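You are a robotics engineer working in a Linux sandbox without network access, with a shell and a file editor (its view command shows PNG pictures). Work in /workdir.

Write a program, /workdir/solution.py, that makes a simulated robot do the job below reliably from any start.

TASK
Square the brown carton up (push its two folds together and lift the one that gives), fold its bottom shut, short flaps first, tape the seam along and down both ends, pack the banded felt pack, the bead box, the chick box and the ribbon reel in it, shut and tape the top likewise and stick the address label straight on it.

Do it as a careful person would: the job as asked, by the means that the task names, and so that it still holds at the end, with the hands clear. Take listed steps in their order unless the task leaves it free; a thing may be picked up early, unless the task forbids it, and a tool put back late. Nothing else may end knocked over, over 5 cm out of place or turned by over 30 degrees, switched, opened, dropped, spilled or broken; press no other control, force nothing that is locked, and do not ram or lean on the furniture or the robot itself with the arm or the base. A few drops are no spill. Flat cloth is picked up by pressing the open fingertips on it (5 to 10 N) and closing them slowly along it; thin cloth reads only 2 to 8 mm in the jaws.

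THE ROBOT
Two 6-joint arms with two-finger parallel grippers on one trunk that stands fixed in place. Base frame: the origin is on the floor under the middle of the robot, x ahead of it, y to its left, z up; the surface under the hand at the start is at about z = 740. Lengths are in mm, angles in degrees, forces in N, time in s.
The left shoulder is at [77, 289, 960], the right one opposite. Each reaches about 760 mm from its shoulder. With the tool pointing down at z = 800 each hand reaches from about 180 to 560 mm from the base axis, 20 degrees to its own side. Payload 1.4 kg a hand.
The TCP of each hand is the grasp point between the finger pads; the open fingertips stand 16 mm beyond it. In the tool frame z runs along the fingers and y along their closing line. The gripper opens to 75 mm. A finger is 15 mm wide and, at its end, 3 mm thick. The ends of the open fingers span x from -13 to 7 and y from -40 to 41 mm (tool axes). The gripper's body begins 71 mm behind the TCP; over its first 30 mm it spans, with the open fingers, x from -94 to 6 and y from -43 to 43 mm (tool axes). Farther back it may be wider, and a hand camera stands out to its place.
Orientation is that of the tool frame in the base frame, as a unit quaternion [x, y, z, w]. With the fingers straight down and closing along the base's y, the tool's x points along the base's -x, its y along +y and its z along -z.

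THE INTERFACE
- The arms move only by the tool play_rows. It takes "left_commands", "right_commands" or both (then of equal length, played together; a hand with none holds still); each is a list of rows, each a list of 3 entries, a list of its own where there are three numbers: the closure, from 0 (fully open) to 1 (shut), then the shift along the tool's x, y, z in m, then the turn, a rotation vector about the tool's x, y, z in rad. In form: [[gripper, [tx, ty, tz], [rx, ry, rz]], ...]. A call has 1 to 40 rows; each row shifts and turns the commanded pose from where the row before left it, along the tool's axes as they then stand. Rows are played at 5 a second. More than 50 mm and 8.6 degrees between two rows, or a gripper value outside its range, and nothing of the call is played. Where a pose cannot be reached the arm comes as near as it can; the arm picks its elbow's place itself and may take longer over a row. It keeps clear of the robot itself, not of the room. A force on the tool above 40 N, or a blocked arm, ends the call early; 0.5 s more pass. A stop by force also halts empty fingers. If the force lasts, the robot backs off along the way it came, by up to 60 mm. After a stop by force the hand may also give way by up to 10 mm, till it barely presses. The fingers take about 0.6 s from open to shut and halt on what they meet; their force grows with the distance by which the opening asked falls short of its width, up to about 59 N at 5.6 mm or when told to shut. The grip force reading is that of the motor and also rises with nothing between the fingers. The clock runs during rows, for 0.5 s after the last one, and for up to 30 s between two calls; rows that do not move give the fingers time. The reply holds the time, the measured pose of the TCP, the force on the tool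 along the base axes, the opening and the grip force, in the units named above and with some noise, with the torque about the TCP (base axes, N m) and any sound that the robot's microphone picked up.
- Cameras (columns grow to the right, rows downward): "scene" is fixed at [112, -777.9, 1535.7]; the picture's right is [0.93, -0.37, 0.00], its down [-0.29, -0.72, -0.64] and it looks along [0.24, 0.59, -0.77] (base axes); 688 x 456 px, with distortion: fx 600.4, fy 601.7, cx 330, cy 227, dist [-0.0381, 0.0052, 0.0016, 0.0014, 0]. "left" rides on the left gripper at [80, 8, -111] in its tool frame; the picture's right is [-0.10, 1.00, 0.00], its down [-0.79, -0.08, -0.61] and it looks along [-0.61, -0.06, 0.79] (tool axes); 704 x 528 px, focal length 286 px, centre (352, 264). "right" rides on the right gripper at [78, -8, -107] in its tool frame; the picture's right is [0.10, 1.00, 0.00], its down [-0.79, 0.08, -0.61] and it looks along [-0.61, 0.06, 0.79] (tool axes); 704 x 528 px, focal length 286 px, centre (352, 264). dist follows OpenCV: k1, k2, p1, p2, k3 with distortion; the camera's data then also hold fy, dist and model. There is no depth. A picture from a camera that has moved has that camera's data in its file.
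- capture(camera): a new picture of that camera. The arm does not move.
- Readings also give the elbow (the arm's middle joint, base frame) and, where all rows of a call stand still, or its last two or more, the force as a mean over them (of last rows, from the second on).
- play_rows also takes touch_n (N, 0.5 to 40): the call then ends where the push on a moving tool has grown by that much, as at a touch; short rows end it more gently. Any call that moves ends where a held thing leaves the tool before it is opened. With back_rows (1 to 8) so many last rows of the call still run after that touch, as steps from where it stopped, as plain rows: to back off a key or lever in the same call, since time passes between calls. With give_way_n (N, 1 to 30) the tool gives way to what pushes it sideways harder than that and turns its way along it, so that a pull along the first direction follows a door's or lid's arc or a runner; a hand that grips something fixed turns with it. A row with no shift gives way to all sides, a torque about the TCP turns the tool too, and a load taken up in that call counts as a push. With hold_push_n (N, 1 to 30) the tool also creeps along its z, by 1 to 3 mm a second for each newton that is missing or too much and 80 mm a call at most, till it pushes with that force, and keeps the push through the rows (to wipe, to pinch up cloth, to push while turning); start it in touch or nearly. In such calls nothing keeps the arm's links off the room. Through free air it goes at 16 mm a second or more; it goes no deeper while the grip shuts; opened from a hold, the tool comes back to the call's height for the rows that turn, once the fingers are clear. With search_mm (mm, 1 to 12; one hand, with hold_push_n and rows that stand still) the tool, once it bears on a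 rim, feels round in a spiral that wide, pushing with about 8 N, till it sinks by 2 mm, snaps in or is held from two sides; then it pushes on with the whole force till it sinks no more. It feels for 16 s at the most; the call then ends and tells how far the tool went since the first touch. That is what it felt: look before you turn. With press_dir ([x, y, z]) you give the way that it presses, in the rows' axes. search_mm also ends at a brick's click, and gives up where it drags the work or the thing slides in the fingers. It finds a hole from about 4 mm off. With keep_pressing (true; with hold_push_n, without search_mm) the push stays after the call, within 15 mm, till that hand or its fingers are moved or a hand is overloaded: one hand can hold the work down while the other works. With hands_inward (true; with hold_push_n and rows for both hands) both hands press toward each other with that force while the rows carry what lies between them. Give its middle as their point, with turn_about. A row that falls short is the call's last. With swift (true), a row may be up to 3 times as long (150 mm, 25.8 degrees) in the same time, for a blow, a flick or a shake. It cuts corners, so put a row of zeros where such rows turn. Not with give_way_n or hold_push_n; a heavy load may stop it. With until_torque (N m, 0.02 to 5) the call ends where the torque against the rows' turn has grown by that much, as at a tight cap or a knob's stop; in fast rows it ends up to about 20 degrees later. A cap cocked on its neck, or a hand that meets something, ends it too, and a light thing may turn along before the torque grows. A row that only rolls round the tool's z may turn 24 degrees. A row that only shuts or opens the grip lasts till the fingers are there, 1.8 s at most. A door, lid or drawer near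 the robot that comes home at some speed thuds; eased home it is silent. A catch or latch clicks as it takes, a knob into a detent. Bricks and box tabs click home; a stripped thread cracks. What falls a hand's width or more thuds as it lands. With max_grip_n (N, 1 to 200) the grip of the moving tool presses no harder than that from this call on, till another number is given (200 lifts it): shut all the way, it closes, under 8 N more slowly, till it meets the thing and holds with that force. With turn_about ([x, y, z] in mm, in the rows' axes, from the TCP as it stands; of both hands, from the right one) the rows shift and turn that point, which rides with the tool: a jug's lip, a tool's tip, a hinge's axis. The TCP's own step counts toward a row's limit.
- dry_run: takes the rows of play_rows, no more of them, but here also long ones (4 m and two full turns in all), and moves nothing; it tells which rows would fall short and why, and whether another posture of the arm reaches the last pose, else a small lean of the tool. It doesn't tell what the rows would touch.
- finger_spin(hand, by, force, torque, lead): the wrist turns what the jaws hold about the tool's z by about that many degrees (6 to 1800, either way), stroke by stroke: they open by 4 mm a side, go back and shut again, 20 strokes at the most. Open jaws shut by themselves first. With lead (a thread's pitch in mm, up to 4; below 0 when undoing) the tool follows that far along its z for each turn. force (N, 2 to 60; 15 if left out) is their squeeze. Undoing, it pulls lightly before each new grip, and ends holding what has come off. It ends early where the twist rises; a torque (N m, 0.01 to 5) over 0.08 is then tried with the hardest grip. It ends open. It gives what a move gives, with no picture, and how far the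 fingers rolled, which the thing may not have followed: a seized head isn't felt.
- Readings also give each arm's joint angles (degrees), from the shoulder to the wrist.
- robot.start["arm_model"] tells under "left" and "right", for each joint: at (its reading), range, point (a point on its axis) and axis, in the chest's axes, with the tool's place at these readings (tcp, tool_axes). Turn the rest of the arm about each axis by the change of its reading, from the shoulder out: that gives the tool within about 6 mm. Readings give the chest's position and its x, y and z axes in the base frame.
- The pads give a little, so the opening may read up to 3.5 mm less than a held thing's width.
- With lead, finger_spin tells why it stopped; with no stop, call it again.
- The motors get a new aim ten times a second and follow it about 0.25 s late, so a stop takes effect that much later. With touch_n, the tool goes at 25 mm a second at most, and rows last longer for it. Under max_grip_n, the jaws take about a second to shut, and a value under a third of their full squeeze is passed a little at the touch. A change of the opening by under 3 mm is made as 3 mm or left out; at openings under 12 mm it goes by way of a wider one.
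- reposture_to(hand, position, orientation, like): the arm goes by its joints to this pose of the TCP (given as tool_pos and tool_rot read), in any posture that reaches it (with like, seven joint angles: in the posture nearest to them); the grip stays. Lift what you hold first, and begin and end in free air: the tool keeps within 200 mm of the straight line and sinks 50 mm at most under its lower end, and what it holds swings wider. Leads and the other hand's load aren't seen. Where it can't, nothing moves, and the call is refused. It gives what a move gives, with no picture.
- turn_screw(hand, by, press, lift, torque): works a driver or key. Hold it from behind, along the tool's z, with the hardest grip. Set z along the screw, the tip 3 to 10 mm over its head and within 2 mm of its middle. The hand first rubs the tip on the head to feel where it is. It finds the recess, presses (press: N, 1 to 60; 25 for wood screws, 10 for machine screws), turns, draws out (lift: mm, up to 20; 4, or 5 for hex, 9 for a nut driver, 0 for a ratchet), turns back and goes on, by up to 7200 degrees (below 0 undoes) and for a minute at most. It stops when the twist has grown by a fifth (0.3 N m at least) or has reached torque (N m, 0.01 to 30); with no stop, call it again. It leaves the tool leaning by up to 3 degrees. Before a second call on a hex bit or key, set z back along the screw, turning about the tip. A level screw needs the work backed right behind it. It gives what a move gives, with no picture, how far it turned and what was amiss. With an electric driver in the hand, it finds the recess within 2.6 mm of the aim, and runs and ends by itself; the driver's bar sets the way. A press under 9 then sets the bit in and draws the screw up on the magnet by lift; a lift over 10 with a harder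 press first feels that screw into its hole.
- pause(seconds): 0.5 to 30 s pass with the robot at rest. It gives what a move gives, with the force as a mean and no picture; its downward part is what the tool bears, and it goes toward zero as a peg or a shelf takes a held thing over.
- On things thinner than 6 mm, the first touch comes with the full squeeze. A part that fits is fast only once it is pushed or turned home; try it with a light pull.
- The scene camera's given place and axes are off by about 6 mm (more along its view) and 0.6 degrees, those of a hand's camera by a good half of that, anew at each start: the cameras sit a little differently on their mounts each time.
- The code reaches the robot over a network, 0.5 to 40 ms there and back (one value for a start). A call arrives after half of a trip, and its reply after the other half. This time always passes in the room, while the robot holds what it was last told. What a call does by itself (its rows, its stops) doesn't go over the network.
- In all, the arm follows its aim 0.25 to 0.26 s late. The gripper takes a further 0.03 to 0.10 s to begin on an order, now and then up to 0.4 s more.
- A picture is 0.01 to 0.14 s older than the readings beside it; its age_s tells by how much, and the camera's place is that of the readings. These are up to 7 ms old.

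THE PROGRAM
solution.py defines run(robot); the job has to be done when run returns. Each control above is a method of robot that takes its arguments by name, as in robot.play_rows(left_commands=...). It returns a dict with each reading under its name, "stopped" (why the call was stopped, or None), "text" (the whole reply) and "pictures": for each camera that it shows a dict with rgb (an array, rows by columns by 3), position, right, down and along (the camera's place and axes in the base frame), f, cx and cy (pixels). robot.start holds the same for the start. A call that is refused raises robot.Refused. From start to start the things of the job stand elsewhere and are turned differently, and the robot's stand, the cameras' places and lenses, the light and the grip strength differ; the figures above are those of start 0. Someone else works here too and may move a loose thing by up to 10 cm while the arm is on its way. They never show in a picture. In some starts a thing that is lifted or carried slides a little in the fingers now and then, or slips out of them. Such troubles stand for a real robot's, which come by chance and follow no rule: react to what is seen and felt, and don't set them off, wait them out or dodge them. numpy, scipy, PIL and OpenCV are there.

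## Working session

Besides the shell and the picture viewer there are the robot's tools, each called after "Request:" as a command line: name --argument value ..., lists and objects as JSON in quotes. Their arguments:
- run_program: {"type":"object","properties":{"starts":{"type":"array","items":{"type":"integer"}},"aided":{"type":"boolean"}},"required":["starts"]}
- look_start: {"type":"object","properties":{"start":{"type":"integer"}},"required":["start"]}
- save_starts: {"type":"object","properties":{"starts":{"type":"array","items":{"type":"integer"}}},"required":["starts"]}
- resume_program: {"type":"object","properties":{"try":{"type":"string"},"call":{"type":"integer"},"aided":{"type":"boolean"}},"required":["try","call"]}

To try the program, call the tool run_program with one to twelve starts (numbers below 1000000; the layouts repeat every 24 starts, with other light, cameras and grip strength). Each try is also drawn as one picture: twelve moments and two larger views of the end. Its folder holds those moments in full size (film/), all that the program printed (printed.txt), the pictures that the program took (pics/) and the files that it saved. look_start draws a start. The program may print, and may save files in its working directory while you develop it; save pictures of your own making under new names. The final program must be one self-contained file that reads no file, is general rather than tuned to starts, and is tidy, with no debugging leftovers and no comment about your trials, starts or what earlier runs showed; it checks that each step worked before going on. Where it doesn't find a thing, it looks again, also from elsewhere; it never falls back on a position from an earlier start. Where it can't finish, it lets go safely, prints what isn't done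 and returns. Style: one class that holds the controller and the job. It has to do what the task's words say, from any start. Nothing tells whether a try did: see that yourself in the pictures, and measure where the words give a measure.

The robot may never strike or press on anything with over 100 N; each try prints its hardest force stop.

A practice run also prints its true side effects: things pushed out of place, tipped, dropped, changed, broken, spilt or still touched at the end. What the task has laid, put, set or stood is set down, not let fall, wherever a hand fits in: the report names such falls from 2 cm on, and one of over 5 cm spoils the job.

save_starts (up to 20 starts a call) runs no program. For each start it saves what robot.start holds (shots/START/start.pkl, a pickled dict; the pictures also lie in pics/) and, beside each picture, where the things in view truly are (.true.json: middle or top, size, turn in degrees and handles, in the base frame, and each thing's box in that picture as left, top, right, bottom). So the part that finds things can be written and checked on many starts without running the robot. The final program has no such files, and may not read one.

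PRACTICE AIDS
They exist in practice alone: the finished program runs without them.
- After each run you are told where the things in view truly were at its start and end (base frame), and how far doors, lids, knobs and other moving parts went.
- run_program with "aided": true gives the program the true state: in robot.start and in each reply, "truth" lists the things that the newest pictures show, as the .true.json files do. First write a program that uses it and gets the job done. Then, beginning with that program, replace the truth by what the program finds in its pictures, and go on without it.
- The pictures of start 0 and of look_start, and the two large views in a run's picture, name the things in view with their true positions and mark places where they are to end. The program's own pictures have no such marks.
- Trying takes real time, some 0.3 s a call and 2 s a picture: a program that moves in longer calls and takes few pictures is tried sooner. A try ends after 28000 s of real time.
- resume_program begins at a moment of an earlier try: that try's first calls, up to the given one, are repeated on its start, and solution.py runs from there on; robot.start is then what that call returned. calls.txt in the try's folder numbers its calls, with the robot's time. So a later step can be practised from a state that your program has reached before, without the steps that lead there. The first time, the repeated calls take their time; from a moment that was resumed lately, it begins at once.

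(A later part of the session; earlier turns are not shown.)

```bash
cd /workdir; cat > /tmp/b2.py <<'E'
import sys; sys.path.insert(0,'/workdir')
from x3 import *
g=Dev(None,None,at=(91,217,5)); explain(g)
print({n:f0(p) for n,p in g.places.items()})
start=(g.box[0],g.box[1]@turn(Z,-90))
for ahead,az,d in((30,80,'left'),(60,70,'right')):
    print(ahead,az,d)
    try: W=g.plan_lay(start,lying(start[0][:2]+A(ahead,0),az,CROSSWISE),d); rep(g,W)
    except Trouble: pass
E
python3 /tmp/b2.py
```

```text
{'flat carton': '[416 -142 -96]', 'gun': '[649 -486 36]', 'feeder': '[681 222 -90]', 'ribbon reel': '[402 102 9]', 'felt pack': '[498 73 109]', 'bead box': '[498 183 176]', 'chick box': '[645 -25 117]'}
30 80 left
 no way left
   knot 0 reach 0 free 0 apart 0 rigid 0 margin -8 gap -99 arms -99 [16 87 23 92 8 -2]
   knot 1 reach 21 free 21 apart 21 rigid 0 margin 10 gap 25 arms -99 [19 76 41 78 15 23]
   knot 2 reach 21 free 21 apart 21 rigid 0 margin 11 gap 25 arms -99 [19 75 43 76 15 24]
   knot 3 reach 21 free 21 apart 21 rigid 0 margin 8 gap 25 arms -99 [19 73 43 78 15 24]
   knot 4 reach 22 free 22 apart 22 rigid 0 margin 14 gap 25 arms -99 [19 64 54 72 18 42]
   knot 5 reach 54 free 54 apart 54 rigid 0 margin 15 gap 25 arms -99 [19 54 66 60 19 55]
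   knot 6 reach 124 free 124 apart 124 rigid 0 margin 18 gap 25 arms -99 [19 51 67 62 22 68]
   knot 7 reach 250 free 250 apart 250 rigid 0 margin 19 gap 25 arms -99 [19 51 66 65 23 80]
   knot 8 reach 482 free 482 apart 482 rigid 0 margin 22 gap 25 arms -99 [25 25 132 -55 29 -86]
   knot 9 reach 681 free 681 apart 681 rigid 0 margin 28 gap 25 arms -99 [26 26 132 -57 35 -83]
   knot 10 reach 700 free 700 apart 700 rigid 0 margin 32 gap 25 arms -99 [27 26 129 -47 40 -75]
   knot 11 reach 679 free 679 apart 679 rigid 0 margin 33 gap 25 arms -99 [27 31 130 -52 40 -75]
   knot 12 reach 679 free 679 apart 679 rigid 0 margin 37 gap 25 arms -99 [27 30 130 -51 39 -76]
   knot 13 reach 686 free 686 apart 686 rigid 0 margin 34 gap 25 arms -99 [23 29 132 -50 36 -78]
 no way left
   knot 0 reach 0 free 0 apart 0 rigid 0 margin -8 gap -99 arms -99 [16 87 23 92 8 -2]
   knot 1 reach 21 free 21 apart 21 rigid 0 margin 10 gap 25 arms 155 [19 76 41 78 15 23]
   knot 2 reach 21 free 21 apart 21 rigid 0 margin 11 gap 25 arms 149 [19 75 43 76 15 24]
   knot 3 reach 21 free 21 apart 21 rigid 0 margin 8 gap 25 arms 149 [19 73 43 78 15 24]
   knot 4 reach 22 free 22 apart 22 rigid 0 margin 14 gap 25 arms 149 [19 64 54 72 18 42]
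   knot 5 reach 54 free 54 apart 54 rigid 0 margin 15 gap 25 arms 152 [19 54 66 60 19 55]
   knot 6 reach 124 free 124 apart 124 rigid 0 margin 18 gap 25 arms 152 [19 51 67 62 22 68]
   knot 7 reach 250 free 250 apart 250 rigid 0 margin 19 gap 25 arms 155 [19 51 66 65 23 80]
   knot 8 reach 482 free 482 apart 482 rigid 0 margin 22 gap 25 arms 158 [25 25 132 -55 29 -86]
   knot 9 reach 681 free 681 apart 681 rigid 0 margin 28 gap 25 arms 159 [26 26 132 -57 35 -83]
   knot 10 reach 700 free 700 apart 700 rigid 0 margin 32 gap 25 arms 160 [27 26 129 -47 40 -75]
   knot 11 reach 679 free 679 apart 679 rigid 0 margin 33 gap 25 arms 160 [27 31 130 -52 40 -75]
   knot 12 reach 679 free 679 apart 679 rigid 0 margin 37 gap 25 arms 166 [27 30 130 -51 39 -76]
   knot 13 reach 686 free 686 apart 686 rigid 0 margin 34 gap 25 arms 217 [23 29 132 -50 36 -78]
60 70 right
 no way right
   knot 0 reach 63 free 0 apart 0 rigid 0 margin 12 gap -2 arms -99 [-10 7 163 -33 19 4]
   knot 1 reach 63 free 56 apart 56 rigid 0 margin 14 gap 18 arms 170 [-6 19 161 -54 18 24]
   knot 2 reach 63 free 63 apart 63 rigid 0 margin 14 gap 16 arms 164 [-5 20 161 -55 18 25]
   knot 3 reach 77 free 77 apart 77 rigid 0 margin 15 gap 16 arms 164 [-5 13 160 -48 18 25]
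   knot 4 reach 140 free 140 apart 140 rigid 0 margin 22 gap 25 arms 165 [-4 -5 153 -16 24 2]
   knot 5 reach 215 free 215 apart 215 rigid 0 margin 27 gap 25 arms 164 [-2 -13 147 -1 30 -14]
   knot 6 reach 304 free 304 apart 304 rigid 0 margin 31 gap 25 arms 161 [0 -18 144 4 36 -28]
   knot 7 reach 408 free 408 apart 408 rigid 0 margin 30 gap 25 arms 159 [-1 -15 140 6 35 -37]
   knot 8 reach 462 free 462 apart 462 rigid 0 margin 31 gap 25 arms 158 [0 -16 144 -3 39 -49]
   knot 9 reach 469 free 469 apart 469 rigid 0 margin 30 gap 25 arms 157 [-1 -9 144 -10 37 -57]
   knot 10 reach 546 free 546 apart 546 rigid 0 margin 28 gap 25 arms 156 [-2 -0 145 -20 35 -65]
   knot 11 reach 476 free 476 apart 476 rigid 0 margin 28 gap 25 arms 156 [-2 5 147 -27 35 -65]
   knot 12 reach 511 free 511 apart 511 rigid 0 margin 29 gap 25 arms 161 [-4 5 140 -13 31 -63]
   knot 13 reach 532 free 532 apart 532 rigid 0 margin 28 gap 25 arms 210 [-8 2 147 -19 30 -72]
 no way right
   knot 0 reach 63 free 0 apart 0 rigid 0 margin 12 gap -2 arms -99 [-10 7 163 -33 19 4]
   knot 1 reach 63 free 56 apart 56 rigid 0 margin 14 gap 18 arms -99 [-6 19 161 -54 18 24]
   knot 2 reach 63 free 63 apart 63 rigid 0 margin 14 gap 16 arms -99 [-5 20 161 -55 18 25]
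   knot 3 reach 77 free 77 apart 77 rigid 0 margin 15 gap 16 arms -99 [-5 13 160 -48 18 25]
   knot 4 reach 140 free 140 apart 140 rigid 0 margin 22 gap 25 arms -99 [-4 -5 153 -16 24 2]
   knot 5 reach 215 free 215 apart 215 rigid 0 margin 27 gap 25 arms -99 [-2 -13 147 -1 30 -14]
   knot 6 reach 304 free 304 apart 304 rigid 0 margin 31 gap 25 arms -99 [0 -18 144 4 36 -28]
   knot 7 reach 408 free 408 apart 408 rigid 0 margin 30 gap 25 arms -99 [-1 -15 140 6 35 -37]
   knot 8 reach 462 free 462 apart 462 rigid 0 margin 31 gap 25 arms -99 [0 -16 144 -3 39 -49]
   knot 9 reach 469 free 469 apart 469 rigid 0 margin 30 gap 25 arms -99 [-1 -9 144 -10 37 -57]
   knot 10 reach 546 free 546 apart 546 rigid 0 margin 28 gap 25 arms -99 [-2 -0 145 -20 35 -65]
   knot 11 reach 476 free 476 apart 476 rigid 0 margin 28 gap 25 arms -99 [-2 5 147 -27 35 -65]
   knot 12 reach 511 free 511 apart 511 rigid 0 margin 29 gap 25 arms -99 [-4 5 140 -13 31 -63]
   knot 13 reach 532 free 532 apart 532 rigid 0 margin 28 gap 25 arms -99 [-8 2 147 -19 30 -72]
```

```bash
cd /workdir; python3 - <<'E'
from ed import *
cut(50,"    def plan_lay(",None,'''    def plan_lay(self, start, goal, squeeze=8.0):
        """Ways on which the fingertips lift the carton by its long walls and set it down on its right end.

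        They hold it left of its middle, so it turns by its own weight. They hold only with their ends, so the
        fingers have to point nearly straight at the walls.
        """
        ends, spot = (FLAP, 2), vec(0, -55, -5)
        steps = ([(*start, gap, force, 0) for gap, force in ((18, 0), (3, 0), (0, squeeze))]
                 + [(*pose, 0, squeeze, 0.5) for _, *pose in self.flight(start, goal, -90, ends, CROSSWISE)]
                 + [(goal[0] - 2 * Z, goal[1], 0, squeeze, 0)] + [(*goal, gap, 0, 0) for gap in (3, 28)])
        knots = {hand: [] for hand in SIDE}
        for centre, axes, gap, force, weight in steps:
            blocks = self.surroundings("carton") + [whole_carton((centre, axes), (FLAP, 40), CROSSWISE + 40 * Y)]
            for hand in SIDE:
                out = -SIDE[hand] * axes[:, 0]
                knot = press_knot(centre + out * (CROSSWISE[0] + gap) + axes @ spot, out, force, blocks,
                                  ATTITUDES[ATTITUDES[:, :, 2] @ out < -cos(36)])
                knots[hand].append({**knot, "force": knot["force"] + weight * Z, "dislike": 8 * knot["dislike"]})
        return self.plan_both("turn the carton", {hand: dict(knots=knots[hand], point=TIP, opening=0, touching=True) for hand in SIDE})

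    def lay_down(self):
        """Both hands give the standing carton a quarter turn on to its right end."""
        goal = lying(self.box[0][:2] + 40 * X[:2], 80, CROSSWISE)
        ways = self.approach("carton", lambda: self.plan_lay((self.box[0], self.box[1] @ turn(Z, -90)), goal))
        self.follow(ways, range(1, len(ways["left"]["q"])), mm=8, deg=3.5)
        self.expect((goal[0], goal[1] @ turn(Z, 90)), SHUT, OPEN)
        self.locate("carton")
''')
E
cat > /tmp/b1.py <<'E'
import sys; sys.path.insert(0,'/workdir')
from x3 import *
import dev,re
src=open('/workdir/src/50_turn.py').read()
g=Dev(None,None,at=(88,191,1))
for spot in('0, -40, -5','0, -55, -5','0, -70, -5'):
  ns=dict(vars(dev)); exec('class P:\n'+src.replace('vec(0, -55, -5)','vec(%s)'%spot),ns)
  for w in((407,-93,-40),(407,-110,-42),(420,-135,-40),(400,-150,-44),(440,-80,-40),(440,-120,-44),(385,-100,-40)):
    g.expect((A(*w[:2],864),turn(Z,w[2])),SHUT,OPEN); start=(g.box[0],g.box[1]@turn(Z,-90)); out=[]
    for ahead,az in((40,80),(0,85),(70,80)):
            try: W=ns['P'].plan_lay(g,start,lying(start[0][:2]+A(ahead,0),az,CROSSWISE)); out.append('%d/%d:%.0f+%.0f'%(ahead,az,W['left']['cost'],W['right']['cost']))
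            except Trouble: pass
    print(spot,w,*out)
E
python3 /tmp/b1.py
```

```text
0, -40, -5 (407, -93, -40) 40/80:9+9 0/85:10+10 70/80:11+9
0, -40, -5 (407, -110, -42) 40/80:9+9 0/85:10+11 70/80:10+9
0, -40, -5 (420, -135, -40) 40/80:8+10 0/85:8+14 70/80:11+9
0, -40, -5 (400, -150, -44) 40/80:8+17 0/85:7+20 70/80:9+17
0, -40, -5 (440, -80, -40) 40/80:20+6 0/85:19+7 70/80:20+6
0, -40, -5 (440, -120, -44) 40/80:11+8 0/85:11+10 70/80:17+8
0, -40, -5 (385, -100, -40) 40/80:8+18 0/85:10+21 70/80:9+17
0, -55, -5 (407, -93, -40) 40/80:9+14 0/85:10+15 70/80:11+14
0, -55, -5 (407, -110, -42) 40/80:9+15 0/85:10+17 70/80:11+15
0, -55, -5 (420, -135, -40) 40/80:9+11 0/85:9+15 70/80:11+10
0, -55, -5 (400, -150, -44) 40/80:8+20 0/85:8+23 70/80:9+19
0, -55, -5 (440, -80, -40) 40/80:20+8 0/85:14+9 70/80:20+8
0, -55, -5 (440, -120, -44) 40/80:11+9 0/85:10+11 70/80:19+9
0, -55, -5 (385, -100, -40) 40/80:9+18 0/85:10+22 70/80:9+17
0, -70, -5 (407, -93, -40) 40/80:9+15 0/85:10+17 70/80:13+14
0, -70, -5 (407, -110, -42) 40/80:9+20 0/85:10+22 70/80:12+19
0, -70, -5 (420, -135, -40) 40/80:9+14 0/85:9+17 70/80:13+12
0, -70, -5 (400, -150, -44) 40/80:9+25 0/85:8+28 70/80:10+24
0, -70, -5 (440, -80, -40) 40/80:19+10 0/85:13+11 70/80:19+11
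0, -70, -5 (440, -120, -44) 40/80:12+11 0/85:11+13 70/80:20+11
0, -70, -5 (385, -100, -40) 40/80:9+21 0/85:10+25 70/80:10+21
```

```bash
cd /workdir; cat > solution.py <<'E'
import sys; sys.path.insert(0,'/workdir')
from x3 import *
@guarded
def run(robot):
    g=Dev(robot,None,at=(91,217,5)); g.watch=2; go(g,9,10); g.watch=0; go(g,10)
E
./fk.sh 3
```

```text
410 726.9 == step 18 fold_long cpu 3
467 831.6 == step 19 seal cpu 4
476 846.7 == step 20 return_gun cpu 0
```

Request:
resume_program --try "091_start5" --call 217 --aided true

```text
start 5: the program ran to its end; ended at 522 s after 40 calls; force stops 0; side effects: none; picture: runs/092_start5/film.png
truly, at the start (base frame, mm): brown carton middle [468.0, -168.0, 742.0], turned -33.0 degrees; banded felt pack middle [499.0, 71.0, 753.0], turned 109.0 degrees; brown carton inside top [445.0, -203.0, 818.0], turned -33.0 degrees; bead box middle [498.0, 181.0, 754.0], turned -4.0 degrees; chick box middle [647.0, -27.0, 757.0], turned 117.0 degrees; ribbon reel middle [402.0, 99.0, 752.0], turned 102.0 degrees; address label middle [651.0, 220.0, 815.0], turned -90.0 degrees; brown carton left bottom flap middle [394.0, -218.0, 748.0], turned to 0.0 degrees (shut 90.0, open 0.0); brown carton left wall middle [438.0, -149.0, 748.0], turned to 2.0 degrees (shut 90.0, open 0.0); brown carton front bottom flap middle [421.0, -241.0, 742.0], turned to 0.0 degrees (shut 90.0, open 0.0); brown carton left top flap middle [483.0, -79.0, 748.0], turned to 0.0 degrees (shut 90.0, open 0.0); brown carton front top flap middle [514.0, -95.0, 742.0], turned to 0.0 degrees (shut 90.0, open 0.0); brown carton back bottom flap middle [548.0, -321.0, 751.0], turned to 0.0 degrees (shut 90.0, open 0.0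); brown carton back wall middle [594.0, -249.0, 751.0], turned to 178.0 degrees (shut 90.0, open 0.0); brown carton right bottom flap middle [579.0, -337.0, 744.0], turned to -0.0 degrees (shut 90.0, open 0.0); brown carton back top flap middle [641.0, -176.0, 751.0], turned to 0.0 degrees (shut 90.0, open 0.0)
truly, at the end (base frame, mm): brown carton middle [396.0, -344.0, 790.0], turned 170.0 degrees; banded felt pack middle [503.0, 3.0, 753.0], turned 104.0 degrees; bead box middle [498.0, 181.0, 754.0], turned -4.0 degrees; chick box middle [647.0, -27.0, 757.0], turned 117.0 degrees; ribbon reel middle [402.0, 99.0, 752.0], turned 102.0 degrees; brown carton front top flap middle [396.0, -344.0, 876.0], turned to 0.6 degrees (shut 90.0, open 0.0); brown carton right top flap middle [299.0, -250.0, 872.0], turned to 0.0 degrees (shut 90.0, open 0.0); label feeder middle [677.0, 220.0, 777.0], turned -90.0 degrees; brown carton left top flap middle [519.0, -287.0, 872.0], turned to 0.2 degrees (shut 90.0, open 0.0); brown carton back wall middle [423.0, -193.0, 790.0], turned to 89.6 degrees (shut 90.0, open 0.0); brown carton back top flap middle [423.0, -193.0, 876.0], turned to 0.6 degrees (shut 90.0, open 0.0); brown carton right wall middle [299.0, -250.0, 790.0], turned to 90.4 degrees (shut 90.0, open 0.0); brown carton front bottom flap middle [402.0, -307.0, 742.0], turned to 90.3 degrees (shut 90.0, open 0.0); brown carton back bottom flap middle [416.0, -231.0, 742.0], turned to 90.2 degrees (shut 90.0, open 0.0); brown carton left wall middle [520.0, -287.0, 790.0], turned to 90.4 degrees (shut 90.0, open 0.0); brown carton right bottom flap middle [337.0, -257.0, 746.0], turned to 90.0 degrees (shut 90.0, open 0.0)
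truly, parts that move: brown carton left bottom flap turns from 90 (shut) to 0 (open) degrees: 0 at the start, 0 to 150.6 on the way, 90 at the end; brown carton left wall turns from 90 (shut) to 0 (open) degrees: 2 at the start, 2 to 93.3 on the way, 90.4 at the end; brown carton front bottom flap turns from 90 (shut) to 0 (open) degrees: 0 at the start, 0 to 90.4 on the way, 90.3 at the end; brown carton left top flap turns from 90 (shut) to 0 (open) degrees: 0 at the start, -13.9 to 0.3 on the way, 0.2 at the end; brown carton front top flap turns from 90 (shut) to 0 (open) degrees: 0 at the start, -1.6 to 2.3 on the way, 0.6 at the end; brown carton back bottom flap turns from 90 (shut) to 0 (open) degrees: 0 at the start, -2.8 to 90.4 on the way, 90.2 at the end; brown carton back wall turns from 90 (shut) to 0 (open) degrees: 178 at the start, 86.7 to 178 on the way, 89.6 at the end; brown carton right bottom flap turns from 90 (shut) to 0 (open) degrees: -0 at the start, -0 to 150.5 on the way, 90 at the end
```

```bash
cd /workdir; cat runs/092_start5/log.txt | cut -c1-200
```

```text
220 455.1    fit carton 2 x1 0.96 [408 -111 -0 -0 90 90 94 84 -0 -0 0 -0] d [1 -1 -0]
k1 [-1 1 2][1 -1 -0] [1 -1 -0][2 3 1] 221 456.9 BOX [408 -112 864] az138  bbf:90 fbf:90 ftf:1 lbf:91 rbf:91 rw:90
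k2 [-5 -4 1][-4 -4 -0] [4 -2 -2][7 9 1] 222 458.2 BOX [406 -108 866] az143 x[0.80 -0.60 0.00]z[0.02 0.03 -1.00] bbf:90 fbf:90 ftf:1 lbf:91 rbf:91 rw:90
k3 [-6 -4 3][-4 -4 0] [4 -2 -5][5 8 1] 223 459.4 BOX [406 -108 877] az143 x[0.80 -0.60 -0.09]z[-0.04 0.09 -0.99] bbf:90 fbf:90 ftf:1 lbf:91 rbf:91 rw:90
k4 [-3 -6 2][-5 -3 0] [2 -1 -4][4 5 1] 224 461.7 BOX [411 -108 898] az147 x[0.77 -0.50 -0.39]z[-0.31 0.24 -0.92] bbf:90 fbf:90 ftf:1 lbf:91 rbf:91 rw:90
k5 [-3 -5 4][-3 -6 -0] [1 0 -6][2 3 1] 225 463.0 BOX [412 -105 908] az153 x[0.64 -0.32 -0.70]z[-0.60 0.37 -0.71] bbf:90 fbf:90 ftf:1 lbf:91 rbf:90 rw:90
k6 [-4 -4 2][-3 -5 -0] [-2 2 -8][2 3 2] 226 464.1 BOX [387 -92 904] az137 x[-0.07 0.06 -1.00]z[-0.90 0.43 0.09] bbf:90 fbf:90 ftf:1 lbf:90 rbf:90 rw:90
k7 [-4 -4 12][-1 -7 -1] [-3 3 -5][2 4 1] 227 465.2 BOX [401 -97 918] az113 x[-0.04 0.10 -0.99]z[-0.92 0.38 0.08] bbf:90 fbf:90 ftf:1 lbf:90 rbf:90 rw:90
k8 [-3 -5 12][-0 -8 -1] [-5 4 -4][1 4 1] 228 466.4 BOX [417 -103 918] az113 x[-0.04 0.10 -0.99]z[-0.93 0.35 0.08] bbf:90 fbf:90 ftf:1 lbf:90 rbf:90 rw:90
k9 [-2 -6 16][-0 -7 -1] [-8 6 -5][3 5 2] 229 467.5 BOX [434 -106 907] az109 x[-0.05 0.13 -0.99]z[-0.94 0.32 0.09] bbf:90 fbf:90 ftf:1 lbf:90 rbf:90 rw:90
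k10 [-1 -6 17][0 -7 -2] [-7 6 -6][2 5 2] 230 468.8 BOX [454 -108 886] az106 x[-0.05 0.16 -0.99]z[-0.97 0.25 0.08] bbf:90 fbf:90 ftf:1 lbf:90 rbf:90 rw:90
k11 [-1 -6 14][-0 -7 -2] [-4 5 -4][2 5 2] 231 470.1 BOX [455 -109 865] az107 x[-0.04 0.13 -0.99]z[-0.97 0.23 0.07] bbf:90 fbf:90 ftf:1 lbf:90 rbf:90 rw:90
k12 [-2 -3 3][0 1 -1] [-2 3 -5][-1 -2 1] 232 471.4 BOX [456 -116 854] az75 x[-0.00 -0.02 -1.00]z[-0.98 0.22 0.00] bbf:90 fbf:90 ftf:1 lbf:90 rbf:90 rw:90
k13 [-0 -2 -0][-0 1 -0] [-0 2 -3][-2 -3 -0] 233 473.0 BOX [455 -117 854] az70 x[-0.00 -0.01 -1.00]z[-0.98 0.22 0.00] bbf:90 fbf:90 ftf:1 lbf:90 rbf:90 rw:90
236 478.7    fit carton 2 x1 0.98 [456 -114 -3 -0 90 90 90 90 -5 -2 3 -2] d [9 -5 -3]
236 478.7 BOX [455 -117 854] az71 x[-0.00 -0.01 -1.00]z[-0.98 0.22 0.00] bbf:90 fbf:90 ftf:1 lbf:90 rbf:90
236 478.7    skew 84
236 478.7 == step 9 lay_down cpu 5
239 486.4    fit carton 1 x1 0.98 [456 -115 1 0 90 90 90 90 -3 -1 2 -2] d [-0 -0 1]
247 504.1    fit carton 2 x1 0.97 [412 -265 -0 -1 3 -0 4 4 90 90 90 90] d [2 -0 -0]
247 504.1 BOX [410 -268 790] az170  bbf:90 fbf:90 rw:90
247 504.1    skew 0
247 504.1 == step 10 <lambda> cpu 2
250 509.1    fit felt pack 1 x1 0.96 [498 74 109] d [1 0 -0]
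FAIL Trouble('the fingers missed the felt pack') [('<lambda>', 1768), ('pack', 1736), ('move_thing', 1658), ('pick', 1636)]
```

```bash
cd /workdir; python3 - <<'E'
from ed import *
sub(90,'''    def ready_gun(self):''','''    def persist(self, name, step, *arguments):
        """Do a step with a thing; after trouble, look for the thing anew and start over."""
        for _ in range(3):
            try:
                return step(*arguments)
            except Trouble as trouble:
                print(f"Trying again: {trouble}.")
                self.locate(name)
        return step(*arguments)

    def ready_gun(self):''','lambda name=name: self.pack(name)','lambda name=name: self.persist(name, self.pack, name)')
E
cat > solution.py <<'E'
import sys; sys.path.insert(0,'/workdir')
from x3 import *
@guarded
def run(robot):
    g=Dev(robot,None,at=(92,247,5)); go(g,11)
E
./fk.sh 3
```

```text
413 733.6 == step 18 fold_long cpu 3
470 838.3 == step 19 seal cpu 4
479 853.4 == step 20 return_gun cpu 0
```

Request:
resume_program --try "092_start5" --call 247 --aided true

```text
start 5: the program ran to its end; ended at 978 s after 277 calls; force stops 0; side effects: none; picture: runs/093_start5/film.png
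truly, at the start (base frame, mm): brown carton middle [468.0, -168.0, 742.0], turned -33.0 degrees; banded felt pack middle [499.0, 71.0, 753.0], turned 109.0 degrees; brown carton inside top [445.0, -203.0, 818.0], turned -33.0 degrees; bead box middle [498.0, 181.0, 754.0], turned -4.0 degrees; chick box middle [647.0, -27.0, 757.0], turned 117.0 degrees; ribbon reel middle [402.0, 99.0, 752.0], turned 102.0 degrees; address label middle [651.0, 220.0, 815.0], turned -90.0 degrees; brown carton left bottom flap middle [394.0, -218.0, 748.0], turned to 0.0 degrees (shut 90.0, open 0.0); brown carton left wall middle [438.0, -149.0, 748.0], turned to 2.0 degrees (shut 90.0, open 0.0); brown carton front bottom flap middle [421.0, -241.0, 742.0], turned to 0.0 degrees (shut 90.0, open 0.0); brown carton left top flap middle [483.0, -79.0, 748.0], turned to 0.0 degrees (shut 90.0, open 0.0); brown carton front top flap middle [514.0, -95.0, 742.0], turned to 0.0 degrees (shut 90.0, open 0.0); brown carton back bottom flap middle [548.0, -321.0, 751.0], turned to 0.0 degrees (shut 90.0, open 0.0); brown carton back wall middle [594.0, -249.0, 751.0], turned to 178.0 degrees (shut 90.0, open 0.0); brown carton right bottom flap middle [579.0, -337.0, 744.0], turned to -0.0 degrees (shut 90.0, open 0.0); brown carton back top flap middle [641.0, -176.0, 751.0], turned to 0.0 degrees (shut 90.0, open 0.0)
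truly, at the end (base frame, mm): brown carton middle [391.0, -152.0, 790.0], turned 137.0 degrees; address label middle [651.0, 220.0, 815.0], turned -90.0 degrees; red tape gun middle [531.0, -499.0, 769.0], turned -17.0 degrees; brown carton left wall middle [525.0, -172.0, 790.0], turned to 90.4 degrees (shut 90.0, open 0.0); brown carton left top flap middle [498.0, -146.0, 834.0], turned to 90.2 degrees (shut 90.0, open 0.0); brown carton front top flap middle [417.0, -124.0, 838.0], turned to 90.3 degrees (shut 90.0, open 0.0); brown carton front bottom flap middle [417.0, -124.0, 742.0], turned to 90.0 degrees (shut 90.0, open 0.0); spare yellow felt middle [366.0, -887.0, 770.0], its own corners [[510.0, -992.0, 770.0], [510.0, -792.0, 770.0], [230.0, -792.0, 770.0], [230.0, -992.0, 770.0]], 100% lying open; brown carton back top flap middle [470.0, -68.0, 838.0], turned to 90.3 degrees (shut 90.0, open 0.0); brown carton right top flap middle [389.0, -46.0, 834.0], turned to 90.2 degrees (shut 90.0, open 0.0); envelope box middle [868.0, -590.0, 775.0], turned -94.0 degrees
truly, parts that move: brown carton left bottom flap turns from 90 (shut) to 0 (open) degrees: 0 at the start, 0 to 91.4 on the way, 89.7 at the end; brown carton left wall turns from 90 (shut) to 0 (open) degrees: 2 at the start, 2 to 90.4 on the way, 90.4 at the end; brown carton front bottom flap turns from 90 (shut) to 0 (open) degrees: 0 at the start, 0 to 90.4 on the way, 90 at the end; brown carton left top flap turns from 90 (shut) to 0 (open) degrees: 0 at the start, -13.9 to 147.7 on the way, 90.2 at the end; brown carton front top flap turns from 90 (shut) to 0 (open) degrees: 0 at the start, 0 to 90.4 on the way, 90.3 at the end; brown carton back bottom flap turns from 90 (shut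) to 0 (open) degrees: 0 at the start, 0 to 90.4 on the way, 90 at the end; brown carton back wall turns from 90 (shut) to 0 (open) degrees: 178 at the start, 89.6 to 178 on the way, 89.6 at the end; brown carton right bottom flap turns from 90 (shut) to 0 (open) degrees: -0 at the start, -0 to 90.9 on the way, 89.7 at the end
```

```bash
cd /workdir; cat runs/093_start5/log.txt | cut -c1-200
```

```text
250 508.9    fit felt pack 1 x1 0.97 [499 74 109] d [1 0 -0]
Trying again: the fingers missed the felt pack.
260 526.3    fit felt pack 2 x1 0.41 [467 78 108] d [-32 4 -1]
260 526.3    fit felt pack 2 x1 0.94 [489 6 106] d [1 2 1]
263 531.6    fit felt pack 1 x1 0.97 [489 7 107] d [0 1 1]
271 543.6    fit carton 1 x1 0.82 [411 -266 0 -0 3 -0 2 1 90 90 90 90] d [-1 -1 0]
281 556.0 BOX [410 -268 790] az170  bbf:90 fbf:90 rw:90
281 556.0 felt [8 37 20] 180; bead [12 458 14] 6; chick [194 278 17] 127; ribbon [-69 361 12] 112;
281 556.0 == step 11 <lambda> cpu 3
284 560.0    fit bead box 1 x1 0.96 [499 183 176] d [1 -0 -0]
299 582.5    fit bead box 1 x1 0.96 [399 -40 -20] d [-1 0 0]
307 594.0    fit carton 1 x1 0.95 [411 -266 0 -0 3 -0 2 1 90 90 90 90] d [-1 -0 0]
317 606.6 BOX [410 -268 790] az170  bbf:90 lbf:90 rw:90
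317 606.6 felt [8 37 20] 180; bead [5 41 47] 1; chick [194 278 17] 127; ribbon [-69 361 12] 112;
317 606.6 == step 12 <lambda> cpu 2
320 611.7    fit chick box 1 x1 0.96 [647 -26 117] d [1 -1 -1]
335 634.9    fit chick box 1 x1 0.95 [400 -41 -22] d [0 -1 -2]
Trying again: the hands find no way to the carton.
343 645.8    fit chick box 1 x1 0.72 [431 -116 22] d [31 -75 43]
343 645.8    fit chick box 1 x4 0.65 [433 -114 160] d [17 2 70]
346 650.2    fit chick box 1 x1 0.01 [427 -105 23] d [-4 11 1]
346 650.2    fit chick box 1 x1 0.36 [385 -77 -23] d [-46 39 -44]
348 653.4    fit chick box 1 x1 0.02 [432 -119 -22] d [1 -3 -43]
348 653.4    fit chick box 1 x4 0.96 [398 -45 158] d [6 -9 8]
351 658.2    fit chick box 1 x1 0.96 [397 -44 158] d [-1 1 -0]
359 670.0    fit carton 1 x1 0.88 [411 -266 0 -1 2 -0 1 1 90 90 90 90] d [-2 -0 0]
369 681.8 BOX [410 -268 790] az170  bbf:90 fbf:90 rw:90
369 681.8 felt [8 37 20] 180; bead [5 41 47] 1; chick [7 -40 23] 179; ribbon [-69 361 12] 112;
369 681.8 == step 13 <lambda> cpu 3
371 687.0    fit ribbon reel 1 x1 0.85 [401 103 9] d [-1 0 -0]
379 700.1    fit carton 1 x1 0.86 [411 -266 0 -0 2 -0 1 1 90 90 90 90] d [-1 -1 0]
389 712.2 BOX [410 -268 790] az170  fbf:90 lbf:90 rw:90
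389 712.2 felt [8 37 20] 180; bead [5 41 47] 1; chick [7 -40 23] 179; ribbon [5 -32 53] -56;
389 712.2 == step 14 <lambda> cpu 0
391 713.6    fit carton 1 x1 0.99 [412 -265 0 -0 1 -0 1 6 90 90 90 90] d [-1 0 0]
400 727.3    fit carton 2 x1 0.96 [413 -115 1 1 1 -1 3 4 90 90 90 90] d [-7 -10 1]
400 727.3 BOX [410 -116 790] az141  bbf:90 ftf:1 rbf:90 rw:90
400 727.3    skew 0
400 727.3 == step 15 <lambda> cpu 1
403 734.0    fit carton 2 x1 0.98 [412 -115 -0 0 1 -0 1 2 90 90 90 90] d [-1 0 -0]
416 755.0    fit carton 2 x1 0.94 [412 -116 -1 0 52 50 2 4 90 90 90 90] d [-1 -1 -1]
416 755.0 BOX [411 -116 790] az141  bbf:90 ftf:1 lbf:90 ltf:48 rbf:90 rtf:50 rw:90
416 755.0    skew 0
416 755.0 == step 16 fold_short cpu 5
419 757.9    fit carton 2 x1 0.97 [411 -115 0 0 48 50 0 2 90 90 90 90] d [-1 1 0]
431 795.6    fit carton 2 x1 0.98 [412 -115 -0 0 90 90 1 1 90 90 90 90] d [0 1 -0]
431 795.6 BOX [411 -115 790] az141  bbf:90 fbf:90 ftf:1 ltf:90 rbf:90 rtf:91 rw:90
431 795.6    skew 0
431 795.6 == step 17 crease_short cpu 3
434 801.3    fit carton 2 x1 0.96 [419 -105 -4 -0 90 90 1 6 90 90 90 90] d [7 10 -4]
437 806.3    fit carton 2 x1 0.97 [436 -88 -5 1 90 90 -3 4 90 90 90 90] d [23 27 -5]
437 806.3 BOX [435 -89 790] az135  bbf:90 btf:-1 fbf:90 ftf:1 ltf:89 rbf:90 rtf:90 rw:90
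437 806.3    skew 0
440 812.8    fit carton 2 x1 0.99 [436 -87 0 0 90 90 -2 2 90 90 90 90] d [0 0 0]
455 845.3    fit carton 2 x1 0.97 [437 -86 1 -1 90 90 47 48 90 90 90 90] d [1 2 1]
455 845.3 BOX [435 -90 790] az135  bbf:90 btf:45 fbf:90 ftf:46 ltf:89 rbf:90 rtf:90 rw:90
455 845.3    skew 0
455 845.3 == step 18 fold_long cpu 6
458 852.0    fit gun 1 x1 0.98 [649 -487 36] d [-0 -1 -0]
465 861.8    fit carton 1 x1 0.97 [436 -86 -0 -1 90 90 45 46 90 90 90 90] d [-1 0 -0]
  !! 476  {'heard': 'snap, rip'}
  !! 487  {'heard': 'rip, rip'}
  !! 490  {'heard': 'rip, rip'}
  !! 503  {'heard': 'snap, rip'}
  !! 508  {'heard': 'snap'}
514 961.8    fit carton 2 x1 0.98 [442 -93 2 0 90 90 125 86 90 90 90 90] d [5 -7 2]
514 961.8 BOX [443 -96 790] az137  bbf:90 btf:90 fbf:90 ftf:90 lbf:90 ltf:90 rbf:90 rtf:90 rw:90
514 961.8    skew 0
514 961.8 == step 19 seal cpu 4
517 967.5    fit gun 1 x1 0.95 [652 -486 36] d [4 1 0]
524 977.8 == step 20 return_gun cpu 0
```

View /workdir/runs/093_start5/film.png

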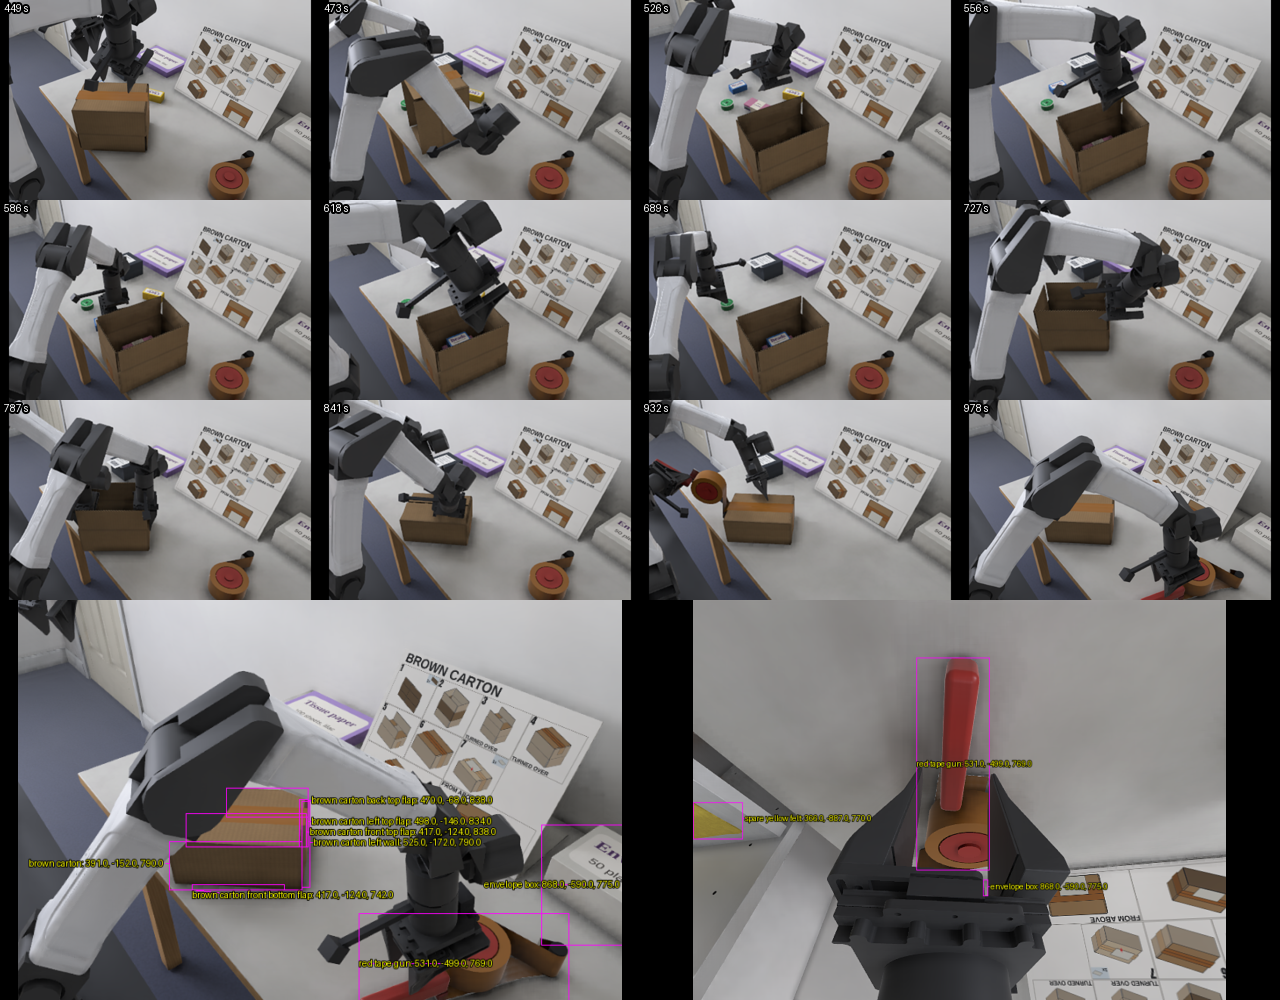

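```bash
cd /workdir; cat runs/093_start5/printed.txt | tail; grep -n 'heard' runs/093_start5/calls.txt | head; sed -n '465,514p' runs/093_start5/calls.txt | awk '{printf "%s %s %s; ", $1,$2,$4}'; cat vw.py
```

```text
465 861.8 capture; 466 863.5 play_rows; 467 865.8 play_rows; 468 867.5 play_rows; 469 869.2 play_rows; 470 876.6 play_rows; 471 877.5 play_rows; 472 878.6 play_rows; 473 880.4 play_rows; 474 881.5 play_rows; 475 882.6 play_rows; 476 883.9 play_rows; 477 885.4 play_rows; 478 886.5 play_rows; 479 888.1 play_rows; 480 889.2 play_rows; 481 890.1 play_rows; 482 892.6 play_rows; 483 894.3 play_rows; 484 895.9 play_rows; 485 899.0 play_rows; 486 902.1 play_rows; 487 904.2 play_rows; 488 906.4 play_rows; 489 908.5 play_rows; 490 910.8 play_rows; 491 912.7 play_rows; 492 914.2 play_rows; 493 917.6 play_rows; 494 921.9 play_rows; 495 923.0 play_rows; 496 924.4 play_rows; 497 925.7 play_rows; 498 927.0 play_rows; 499 928.1 play_rows; 500 929.6 play_rows; 501 930.8 play_rows; 502 932.1 play_rows; 503 933.3 play_rows; 504 935.4 play_rows; 505 937.1 play_rows; 506 939.7 play_rows; 507 943.0 play_rows; 508 951.1 play_rows; 509 953.9 play_rows; 510 955.0 play_rows; 511 956.3 play_rows; 512 961.8 play_rows; 513 961.8 capture; 514 961.8 capture; "vw.py RUN START call call ... : sheet of views with the present models drawn"
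import sys; sys.path.insert(0,'/workdir')
from per import *
d=glob.glob('/workdir/runs/%03d_start%s'%(int(sys.argv[1]),sys.argv[2]))[0]; I=[]
for c in sys.argv[3:]:
    c,*names=c.split(':'); c=int(c)
    D=pickle.load(open(d+'/v%03d.pkl'%c,'rb')); k=min(int(os.path.basename(f)[:-3]) for f in glob.glob(d+'/state/*.pk') if int(os.path.basename(f)[:-3])>=c+bool(names)*2 or f==max(glob.glob(d+'/state/*.pk'),key=lambda f:int(os.path.basename(f)[:-3])))
    g=Dev(None,None,at=1); g.__dict__.update(pickle.load(open(d+'/state/%d.pk'%k,'rb'))); v=View(D['hand'],D['q'],D['pic'],g.white[D['hand']])
    M={n.replace('_',' '):g.model(n.replace('_',' ')) for n in names}; im=draw(g,v,M,{n:(m['guess'],) for n,m in M.items()}); cv2.putText(im,str(c),(5,25),0,.8,(0,255,255),2); I.append(im)
sheet(I,min(len(I),3),scale=1 if len(I)<3 else .75)
```

```bash
cd /workdir; cat >> x3.py <<'E'
def inspect(g,name='i'):
    "dev: pictures of both ends and the top of the carton"
    c,B=g.box; x=B[:,0]; I=[]
    for hand,t,d,dist in(('right',c+x*113,-x-.75*Z,210),('left',c-x*113,x-.9*Z,200),('left',c+48*Z,-Z-.1*Y,230)):
        try:
            g.park(OTHER[hand]); I.append(look(g,hand,t,dist,None,d)['rgb'][...,::-1])
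        except Trouble as e: print('inspect',e)
    if INRUN and I: cv2.imwrite(name+'.png',np.hstack(I))
E
cat > solution.py <<'E'
import sys; sys.path.insert(0,'/workdir')
from x3 import *
@guarded
def run(robot):
    g=Dev(robot,None,at=(93,524,5)); inspect(g); g.park('left'); look(g,'right',A(850,-330,860),300,'leaf',A(1,0,-.6))
E
./fk.sh 3
```

```text
(no output)
```

Request:
resume_program --try "093_start5" --call 524 --aided true

```text
start 5: the program ran to its end; ended at 1007 s after 10 calls; force stops 0; side effects: none; picture: runs/094_start5/film.png
truly, at the start (base frame, mm): brown carton middle [468.0, -168.0, 742.0], turned -33.0 degrees; banded felt pack middle [499.0, 71.0, 753.0], turned 109.0 degrees; brown carton inside top [445.0, -203.0, 818.0], turned -33.0 degrees; bead box middle [498.0, 181.0, 754.0], turned -4.0 degrees; chick box middle [647.0, -27.0, 757.0], turned 117.0 degrees; ribbon reel middle [402.0, 99.0, 752.0], turned 102.0 degrees; address label middle [651.0, 220.0, 815.0], turned -90.0 degrees; brown carton left bottom flap middle [394.0, -218.0, 748.0], turned to 0.0 degrees (shut 90.0, open 0.0); brown carton left wall middle [438.0, -149.0, 748.0], turned to 2.0 degrees (shut 90.0, open 0.0); brown carton front bottom flap middle [421.0, -241.0, 742.0], turned to 0.0 degrees (shut 90.0, open 0.0); brown carton left top flap middle [483.0, -79.0, 748.0], turned to 0.0 degrees (shut 90.0, open 0.0); brown carton front top flap middle [514.0, -95.0, 742.0], turned to 0.0 degrees (shut 90.0, open 0.0); brown carton back bottom flap middle [548.0, -321.0, 751.0], turned to 0.0 degrees (shut 90.0, open 0.0); brown carton back wall middle [594.0, -249.0, 751.0], turned to 178.0 degrees (shut 90.0, open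 0.0); brown carton right bottom flap middle [579.0, -337.0, 744.0], turned to -0.0 degrees (shut 90.0, open 0.0); brown carton back top flap middle [641.0, -176.0, 751.0], turned to 0.0 degrees (shut 90.0, open 0.0)
truly, at the end (base frame, mm): brown carton middle [391.0, -152.0, 790.0], turned 137.0 degrees; address label middle [651.0, 220.0, 815.0], turned -90.0 degrees; red tape gun middle [531.0, -499.0, 769.0], turned -17.0 degrees; leaflet middle [864.0, -237.0, 873.0], turned -89.0 degrees; envelope box middle [868.0, -590.0, 775.0], turned -94.0 degrees; brown carton left wall middle [525.0, -172.0, 790.0], turned to 90.4 degrees (shut 90.0, open 0.0); brown carton left top flap middle [498.0, -146.0, 834.0], turned to 90.2 degrees (shut 90.0, open 0.0); brown carton front top flap middle [417.0, -124.0, 838.0], turned to 90.3 degrees (shut 90.0, open 0.0); brown carton back top flap middle [470.0, -68.0, 838.0], turned to 90.3 degrees (shut 90.0, open 0.0); brown carton front bottom flap middle [417.0, -124.0, 742.0], turned to 90.0 degrees (shut 90.0, open 0.0); brown carton back wall middle [496.0, -40.0, 790.0], turned to 89.6 degrees (shut 90.0, open 0.0)
truly, parts that move: brown carton left bottom flap turns from 90 (shut) to 0 (open) degrees: 0 at the start, 0 to 90 on the way, 89.7 at the end; brown carton left wall turns from 90 (shut) to 0 (open) degrees: 2 at the start, 2 to 90.4 on the way, 90.4 at the end; brown carton front bottom flap turns from 90 (shut) to 0 (open) degrees: 0 at the start, 0 to 90.3 on the way, 90 at the end; brown carton left top flap turns from 90 (shut) to 0 (open) degrees: 0 at the start, 0 to 147.7 on the way, 90.2 at the end; brown carton front top flap turns from 90 (shut) to 0 (open) degrees: 0 at the start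, 0 to 90.4 on the way, 90.3 at the end; brown carton back bottom flap turns from 90 (shut) to 0 (open) degrees: 0 at the start, 0 to 90.2 on the way, 90 at the end; brown carton back wall turns from 90 (shut) to 0 (open) degrees: 178 at the start, 89.6 to 178 on the way, 89.6 at the end; brown carton right bottom flap turns from 90 (shut) to 0 (open) degrees: -0 at the start, -0 to 90 on the way, 89.7 at the end
```

View /workdir/runs/094_start5/i.png

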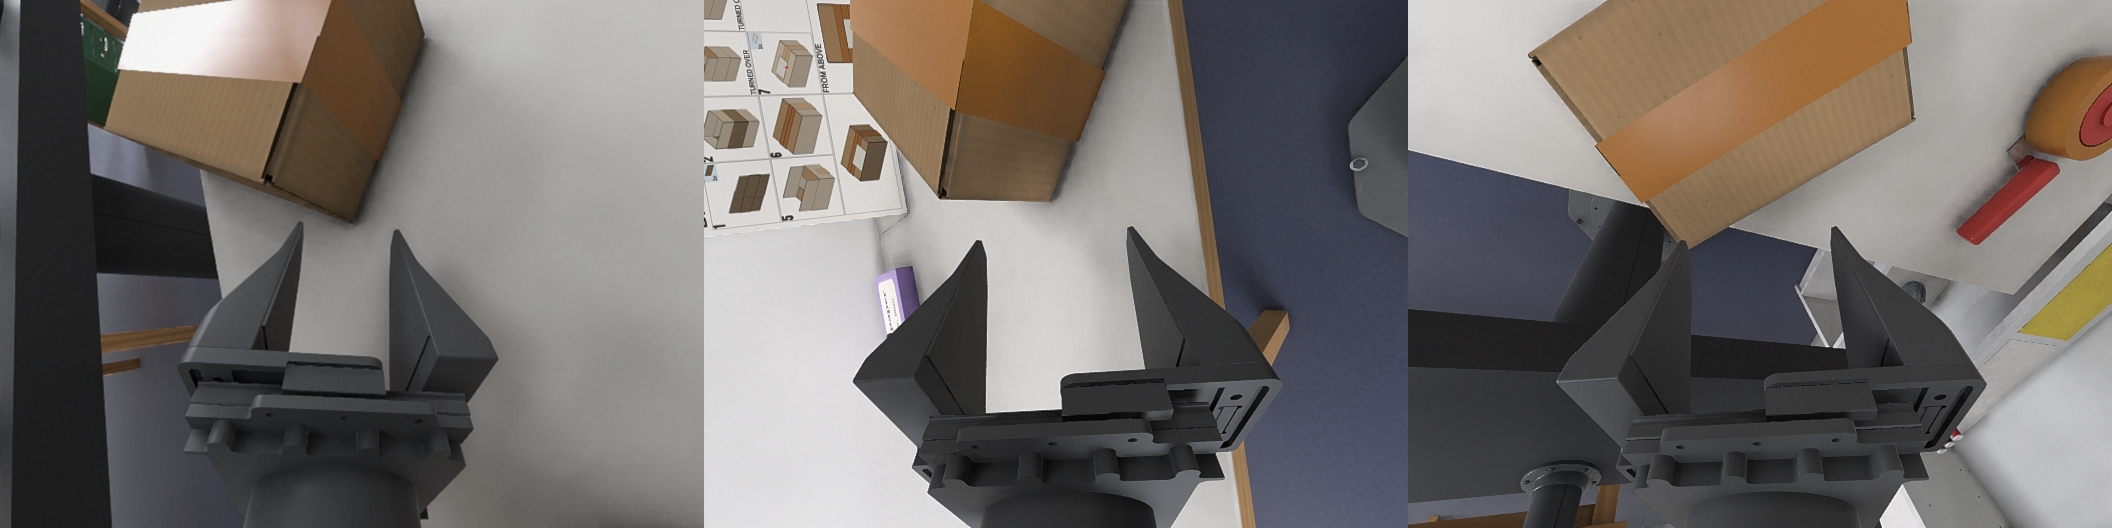

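View /workdir/runs/094_start5/leaf.png

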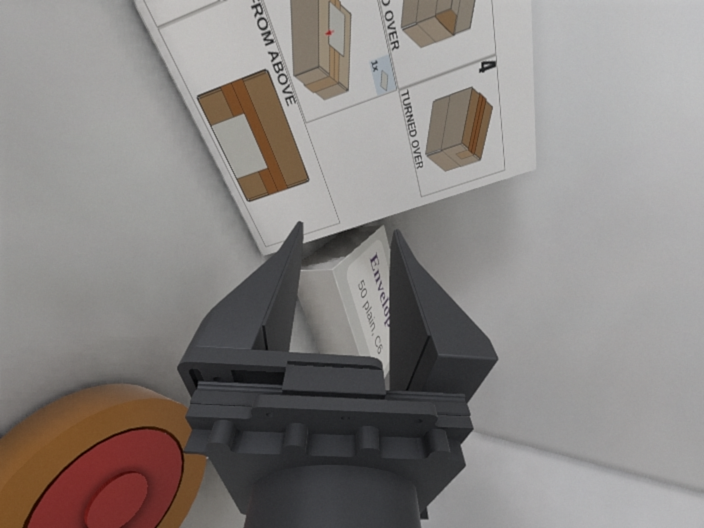

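```bash
cd /workdir; cat > solution.py <<'E'
import sys; sys.path.insert(0,'/workdir')
from x3 import *
@guarded
def run(robot):
    g=Dev(robot,None,at=(93,524,5)); g.park('left')
    g.blocks['back']=(A(864,-237,873)+A(10,0,0),turn(Y,32),A(8,215,170))
    for i,(t,d) in enumerate(((A(850,-200,865),200),(A(885,-330,930),200))):
        view=apply(ATTITUDES,unit(A(-.42,0,1)))
        for dist in(130,150,170,200,230,260,300):
            w=g.plan('right',[dict(place=t-dist*view,axes=ATTITUDES,blocks=g.surroundings(),dislike=30*(1-view@unit(A(1,0,-.6))))],CAMERA,75)
            if w and w['cost']<14: break
        print(dist); g.travel({'right':w['q'][0]},{'right':75}); g.snap('right','leaf%d'%i)
E
./fk.sh 3
```

```text
150
200
```

Request:
resume_program --try "093_start5" --call 524 --aided true

```text
start 5: the program ran to its end; ended at 985 s after 4 calls; force stops 0; side effects: none; picture: runs/095_start5/film.png
truly, at the start (base frame, mm): brown carton middle [468.0, -168.0, 742.0], turned -33.0 degrees; banded felt pack middle [499.0, 71.0, 753.0], turned 109.0 degrees; brown carton inside top [445.0, -203.0, 818.0], turned -33.0 degrees; bead box middle [498.0, 181.0, 754.0], turned -4.0 degrees; chick box middle [647.0, -27.0, 757.0], turned 117.0 degrees; ribbon reel middle [402.0, 99.0, 752.0], turned 102.0 degrees; address label middle [651.0, 220.0, 815.0], turned -90.0 degrees; brown carton left bottom flap middle [394.0, -218.0, 748.0], turned to 0.0 degrees (shut 90.0, open 0.0); brown carton left wall middle [438.0, -149.0, 748.0], turned to 2.0 degrees (shut 90.0, open 0.0); brown carton front bottom flap middle [421.0, -241.0, 742.0], turned to 0.0 degrees (shut 90.0, open 0.0); brown carton left top flap middle [483.0,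 -79.0, 748.0], turned to 0.0 degrees (shut 90.0, open 0.0); brown carton front top flap middle [514.0, -95.0, 742.0], turned to 0.0 degrees (shut 90.0, open 0.0); brown carton back bottom flap middle [548.0, -321.0, 751.0], turned to 0.0 degrees (shut 90.0, open 0.0); brown carton back wall middle [594.0, -249.0, 751.0], turned to 178.0 degrees (shut 90.0, open 0.0); brown carton right bottom flap middle [579.0, -337.0, 744.0], turned to -0.0 degrees (shut 90.0, open 0.0); brown carton back top flap middle [641.0, -176.0, 751.0], turned to 0.0 degrees (shut 90.0, open 0.0)
truly, at the end (base frame, mm): brown carton middle [391.0, -152.0, 790.0], turned 137.0 degrees; address label middle [651.0, 220.0, 815.0], turned -90.0 degrees; leaflet middle [865.0, -237.0, 873.0], turned -89.0 degrees; envelope box middle [868.0, -590.0, 775.0], turned -94.0 degrees; red tape gun middle [531.0, -499.0, 769.0], turned -17.0 degrees; brown carton left wall middle [525.0, -172.0, 790.0], turned to 90.4 degrees (shut 90.0, open 0.0); brown carton back top flap middle [470.0, -68.0, 838.0], turned to 90.3 degrees (shut 90.0, open 0.0)
truly, parts that move: brown carton left bottom flap turns from 90 (shut) to 0 (open) degrees: 0 at the start, 0 to 0 on the way, 0 at the end; brown carton left wall turns from 90 (shut) to 0 (open) degrees: 2 at the start, 2 to 90.4 on the way, 90.4 at the end; brown carton front bottom flap turns from 90 (shut) to 0 (open) degrees: 0 at the start, 0 to 90 on the way, 90 at the end; brown carton left top flap turns from 90 (shut) to 0 (open) degrees: 0 at the start, 0 to 90.2 on the way, 90.2 at the end; brown carton front top flap turns from 90 (shut) to 0 (open) degrees: 0 at the start, 0 to 90.3 on the way, 90.3 at the end; brown carton back bottom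 flap turns from 90 (shut) to 0 (open) degrees: 0 at the start, 0 to 0 on the way, 0 at the end; brown carton back wall turns from 90 (shut) to 0 (open) degrees: 178 at the start, 178 to 178 on the way, 178 at the end; brown carton right bottom flap turns from 90 (shut) to 0 (open) degrees: -0 at the start, -0 to -0 on the way, -0 at the end
```

```bash
cd /workdir; python3 tile.py v/o.png 2 1.5 runs/095_start5/leaf0.png:50,0,650,330 runs/095_start5/leaf1.png:50,0,650,330; ls v | head -30
```

```text
a.png
b.png
board.png
g.png
lay.png
lf.png
o.png
p.png
scenes0.png
scenes1.png
scenes2.png
scenes3.png
t.png
```

```bash
cd /workdir; python3 - <<'E'
import cv2,numpy as np
a=[cv2.imread('runs/095_start5/leaf%d.png'%i) for i in(0,1)]
cv2.imwrite('v/o.png',np.hstack([cv2.resize(x[:330,80:620],None,fx=1.8,fy=1.8,interpolation=cv2.INTER_CUBIC) for x in a]))
E
```

```text
(no output)
```

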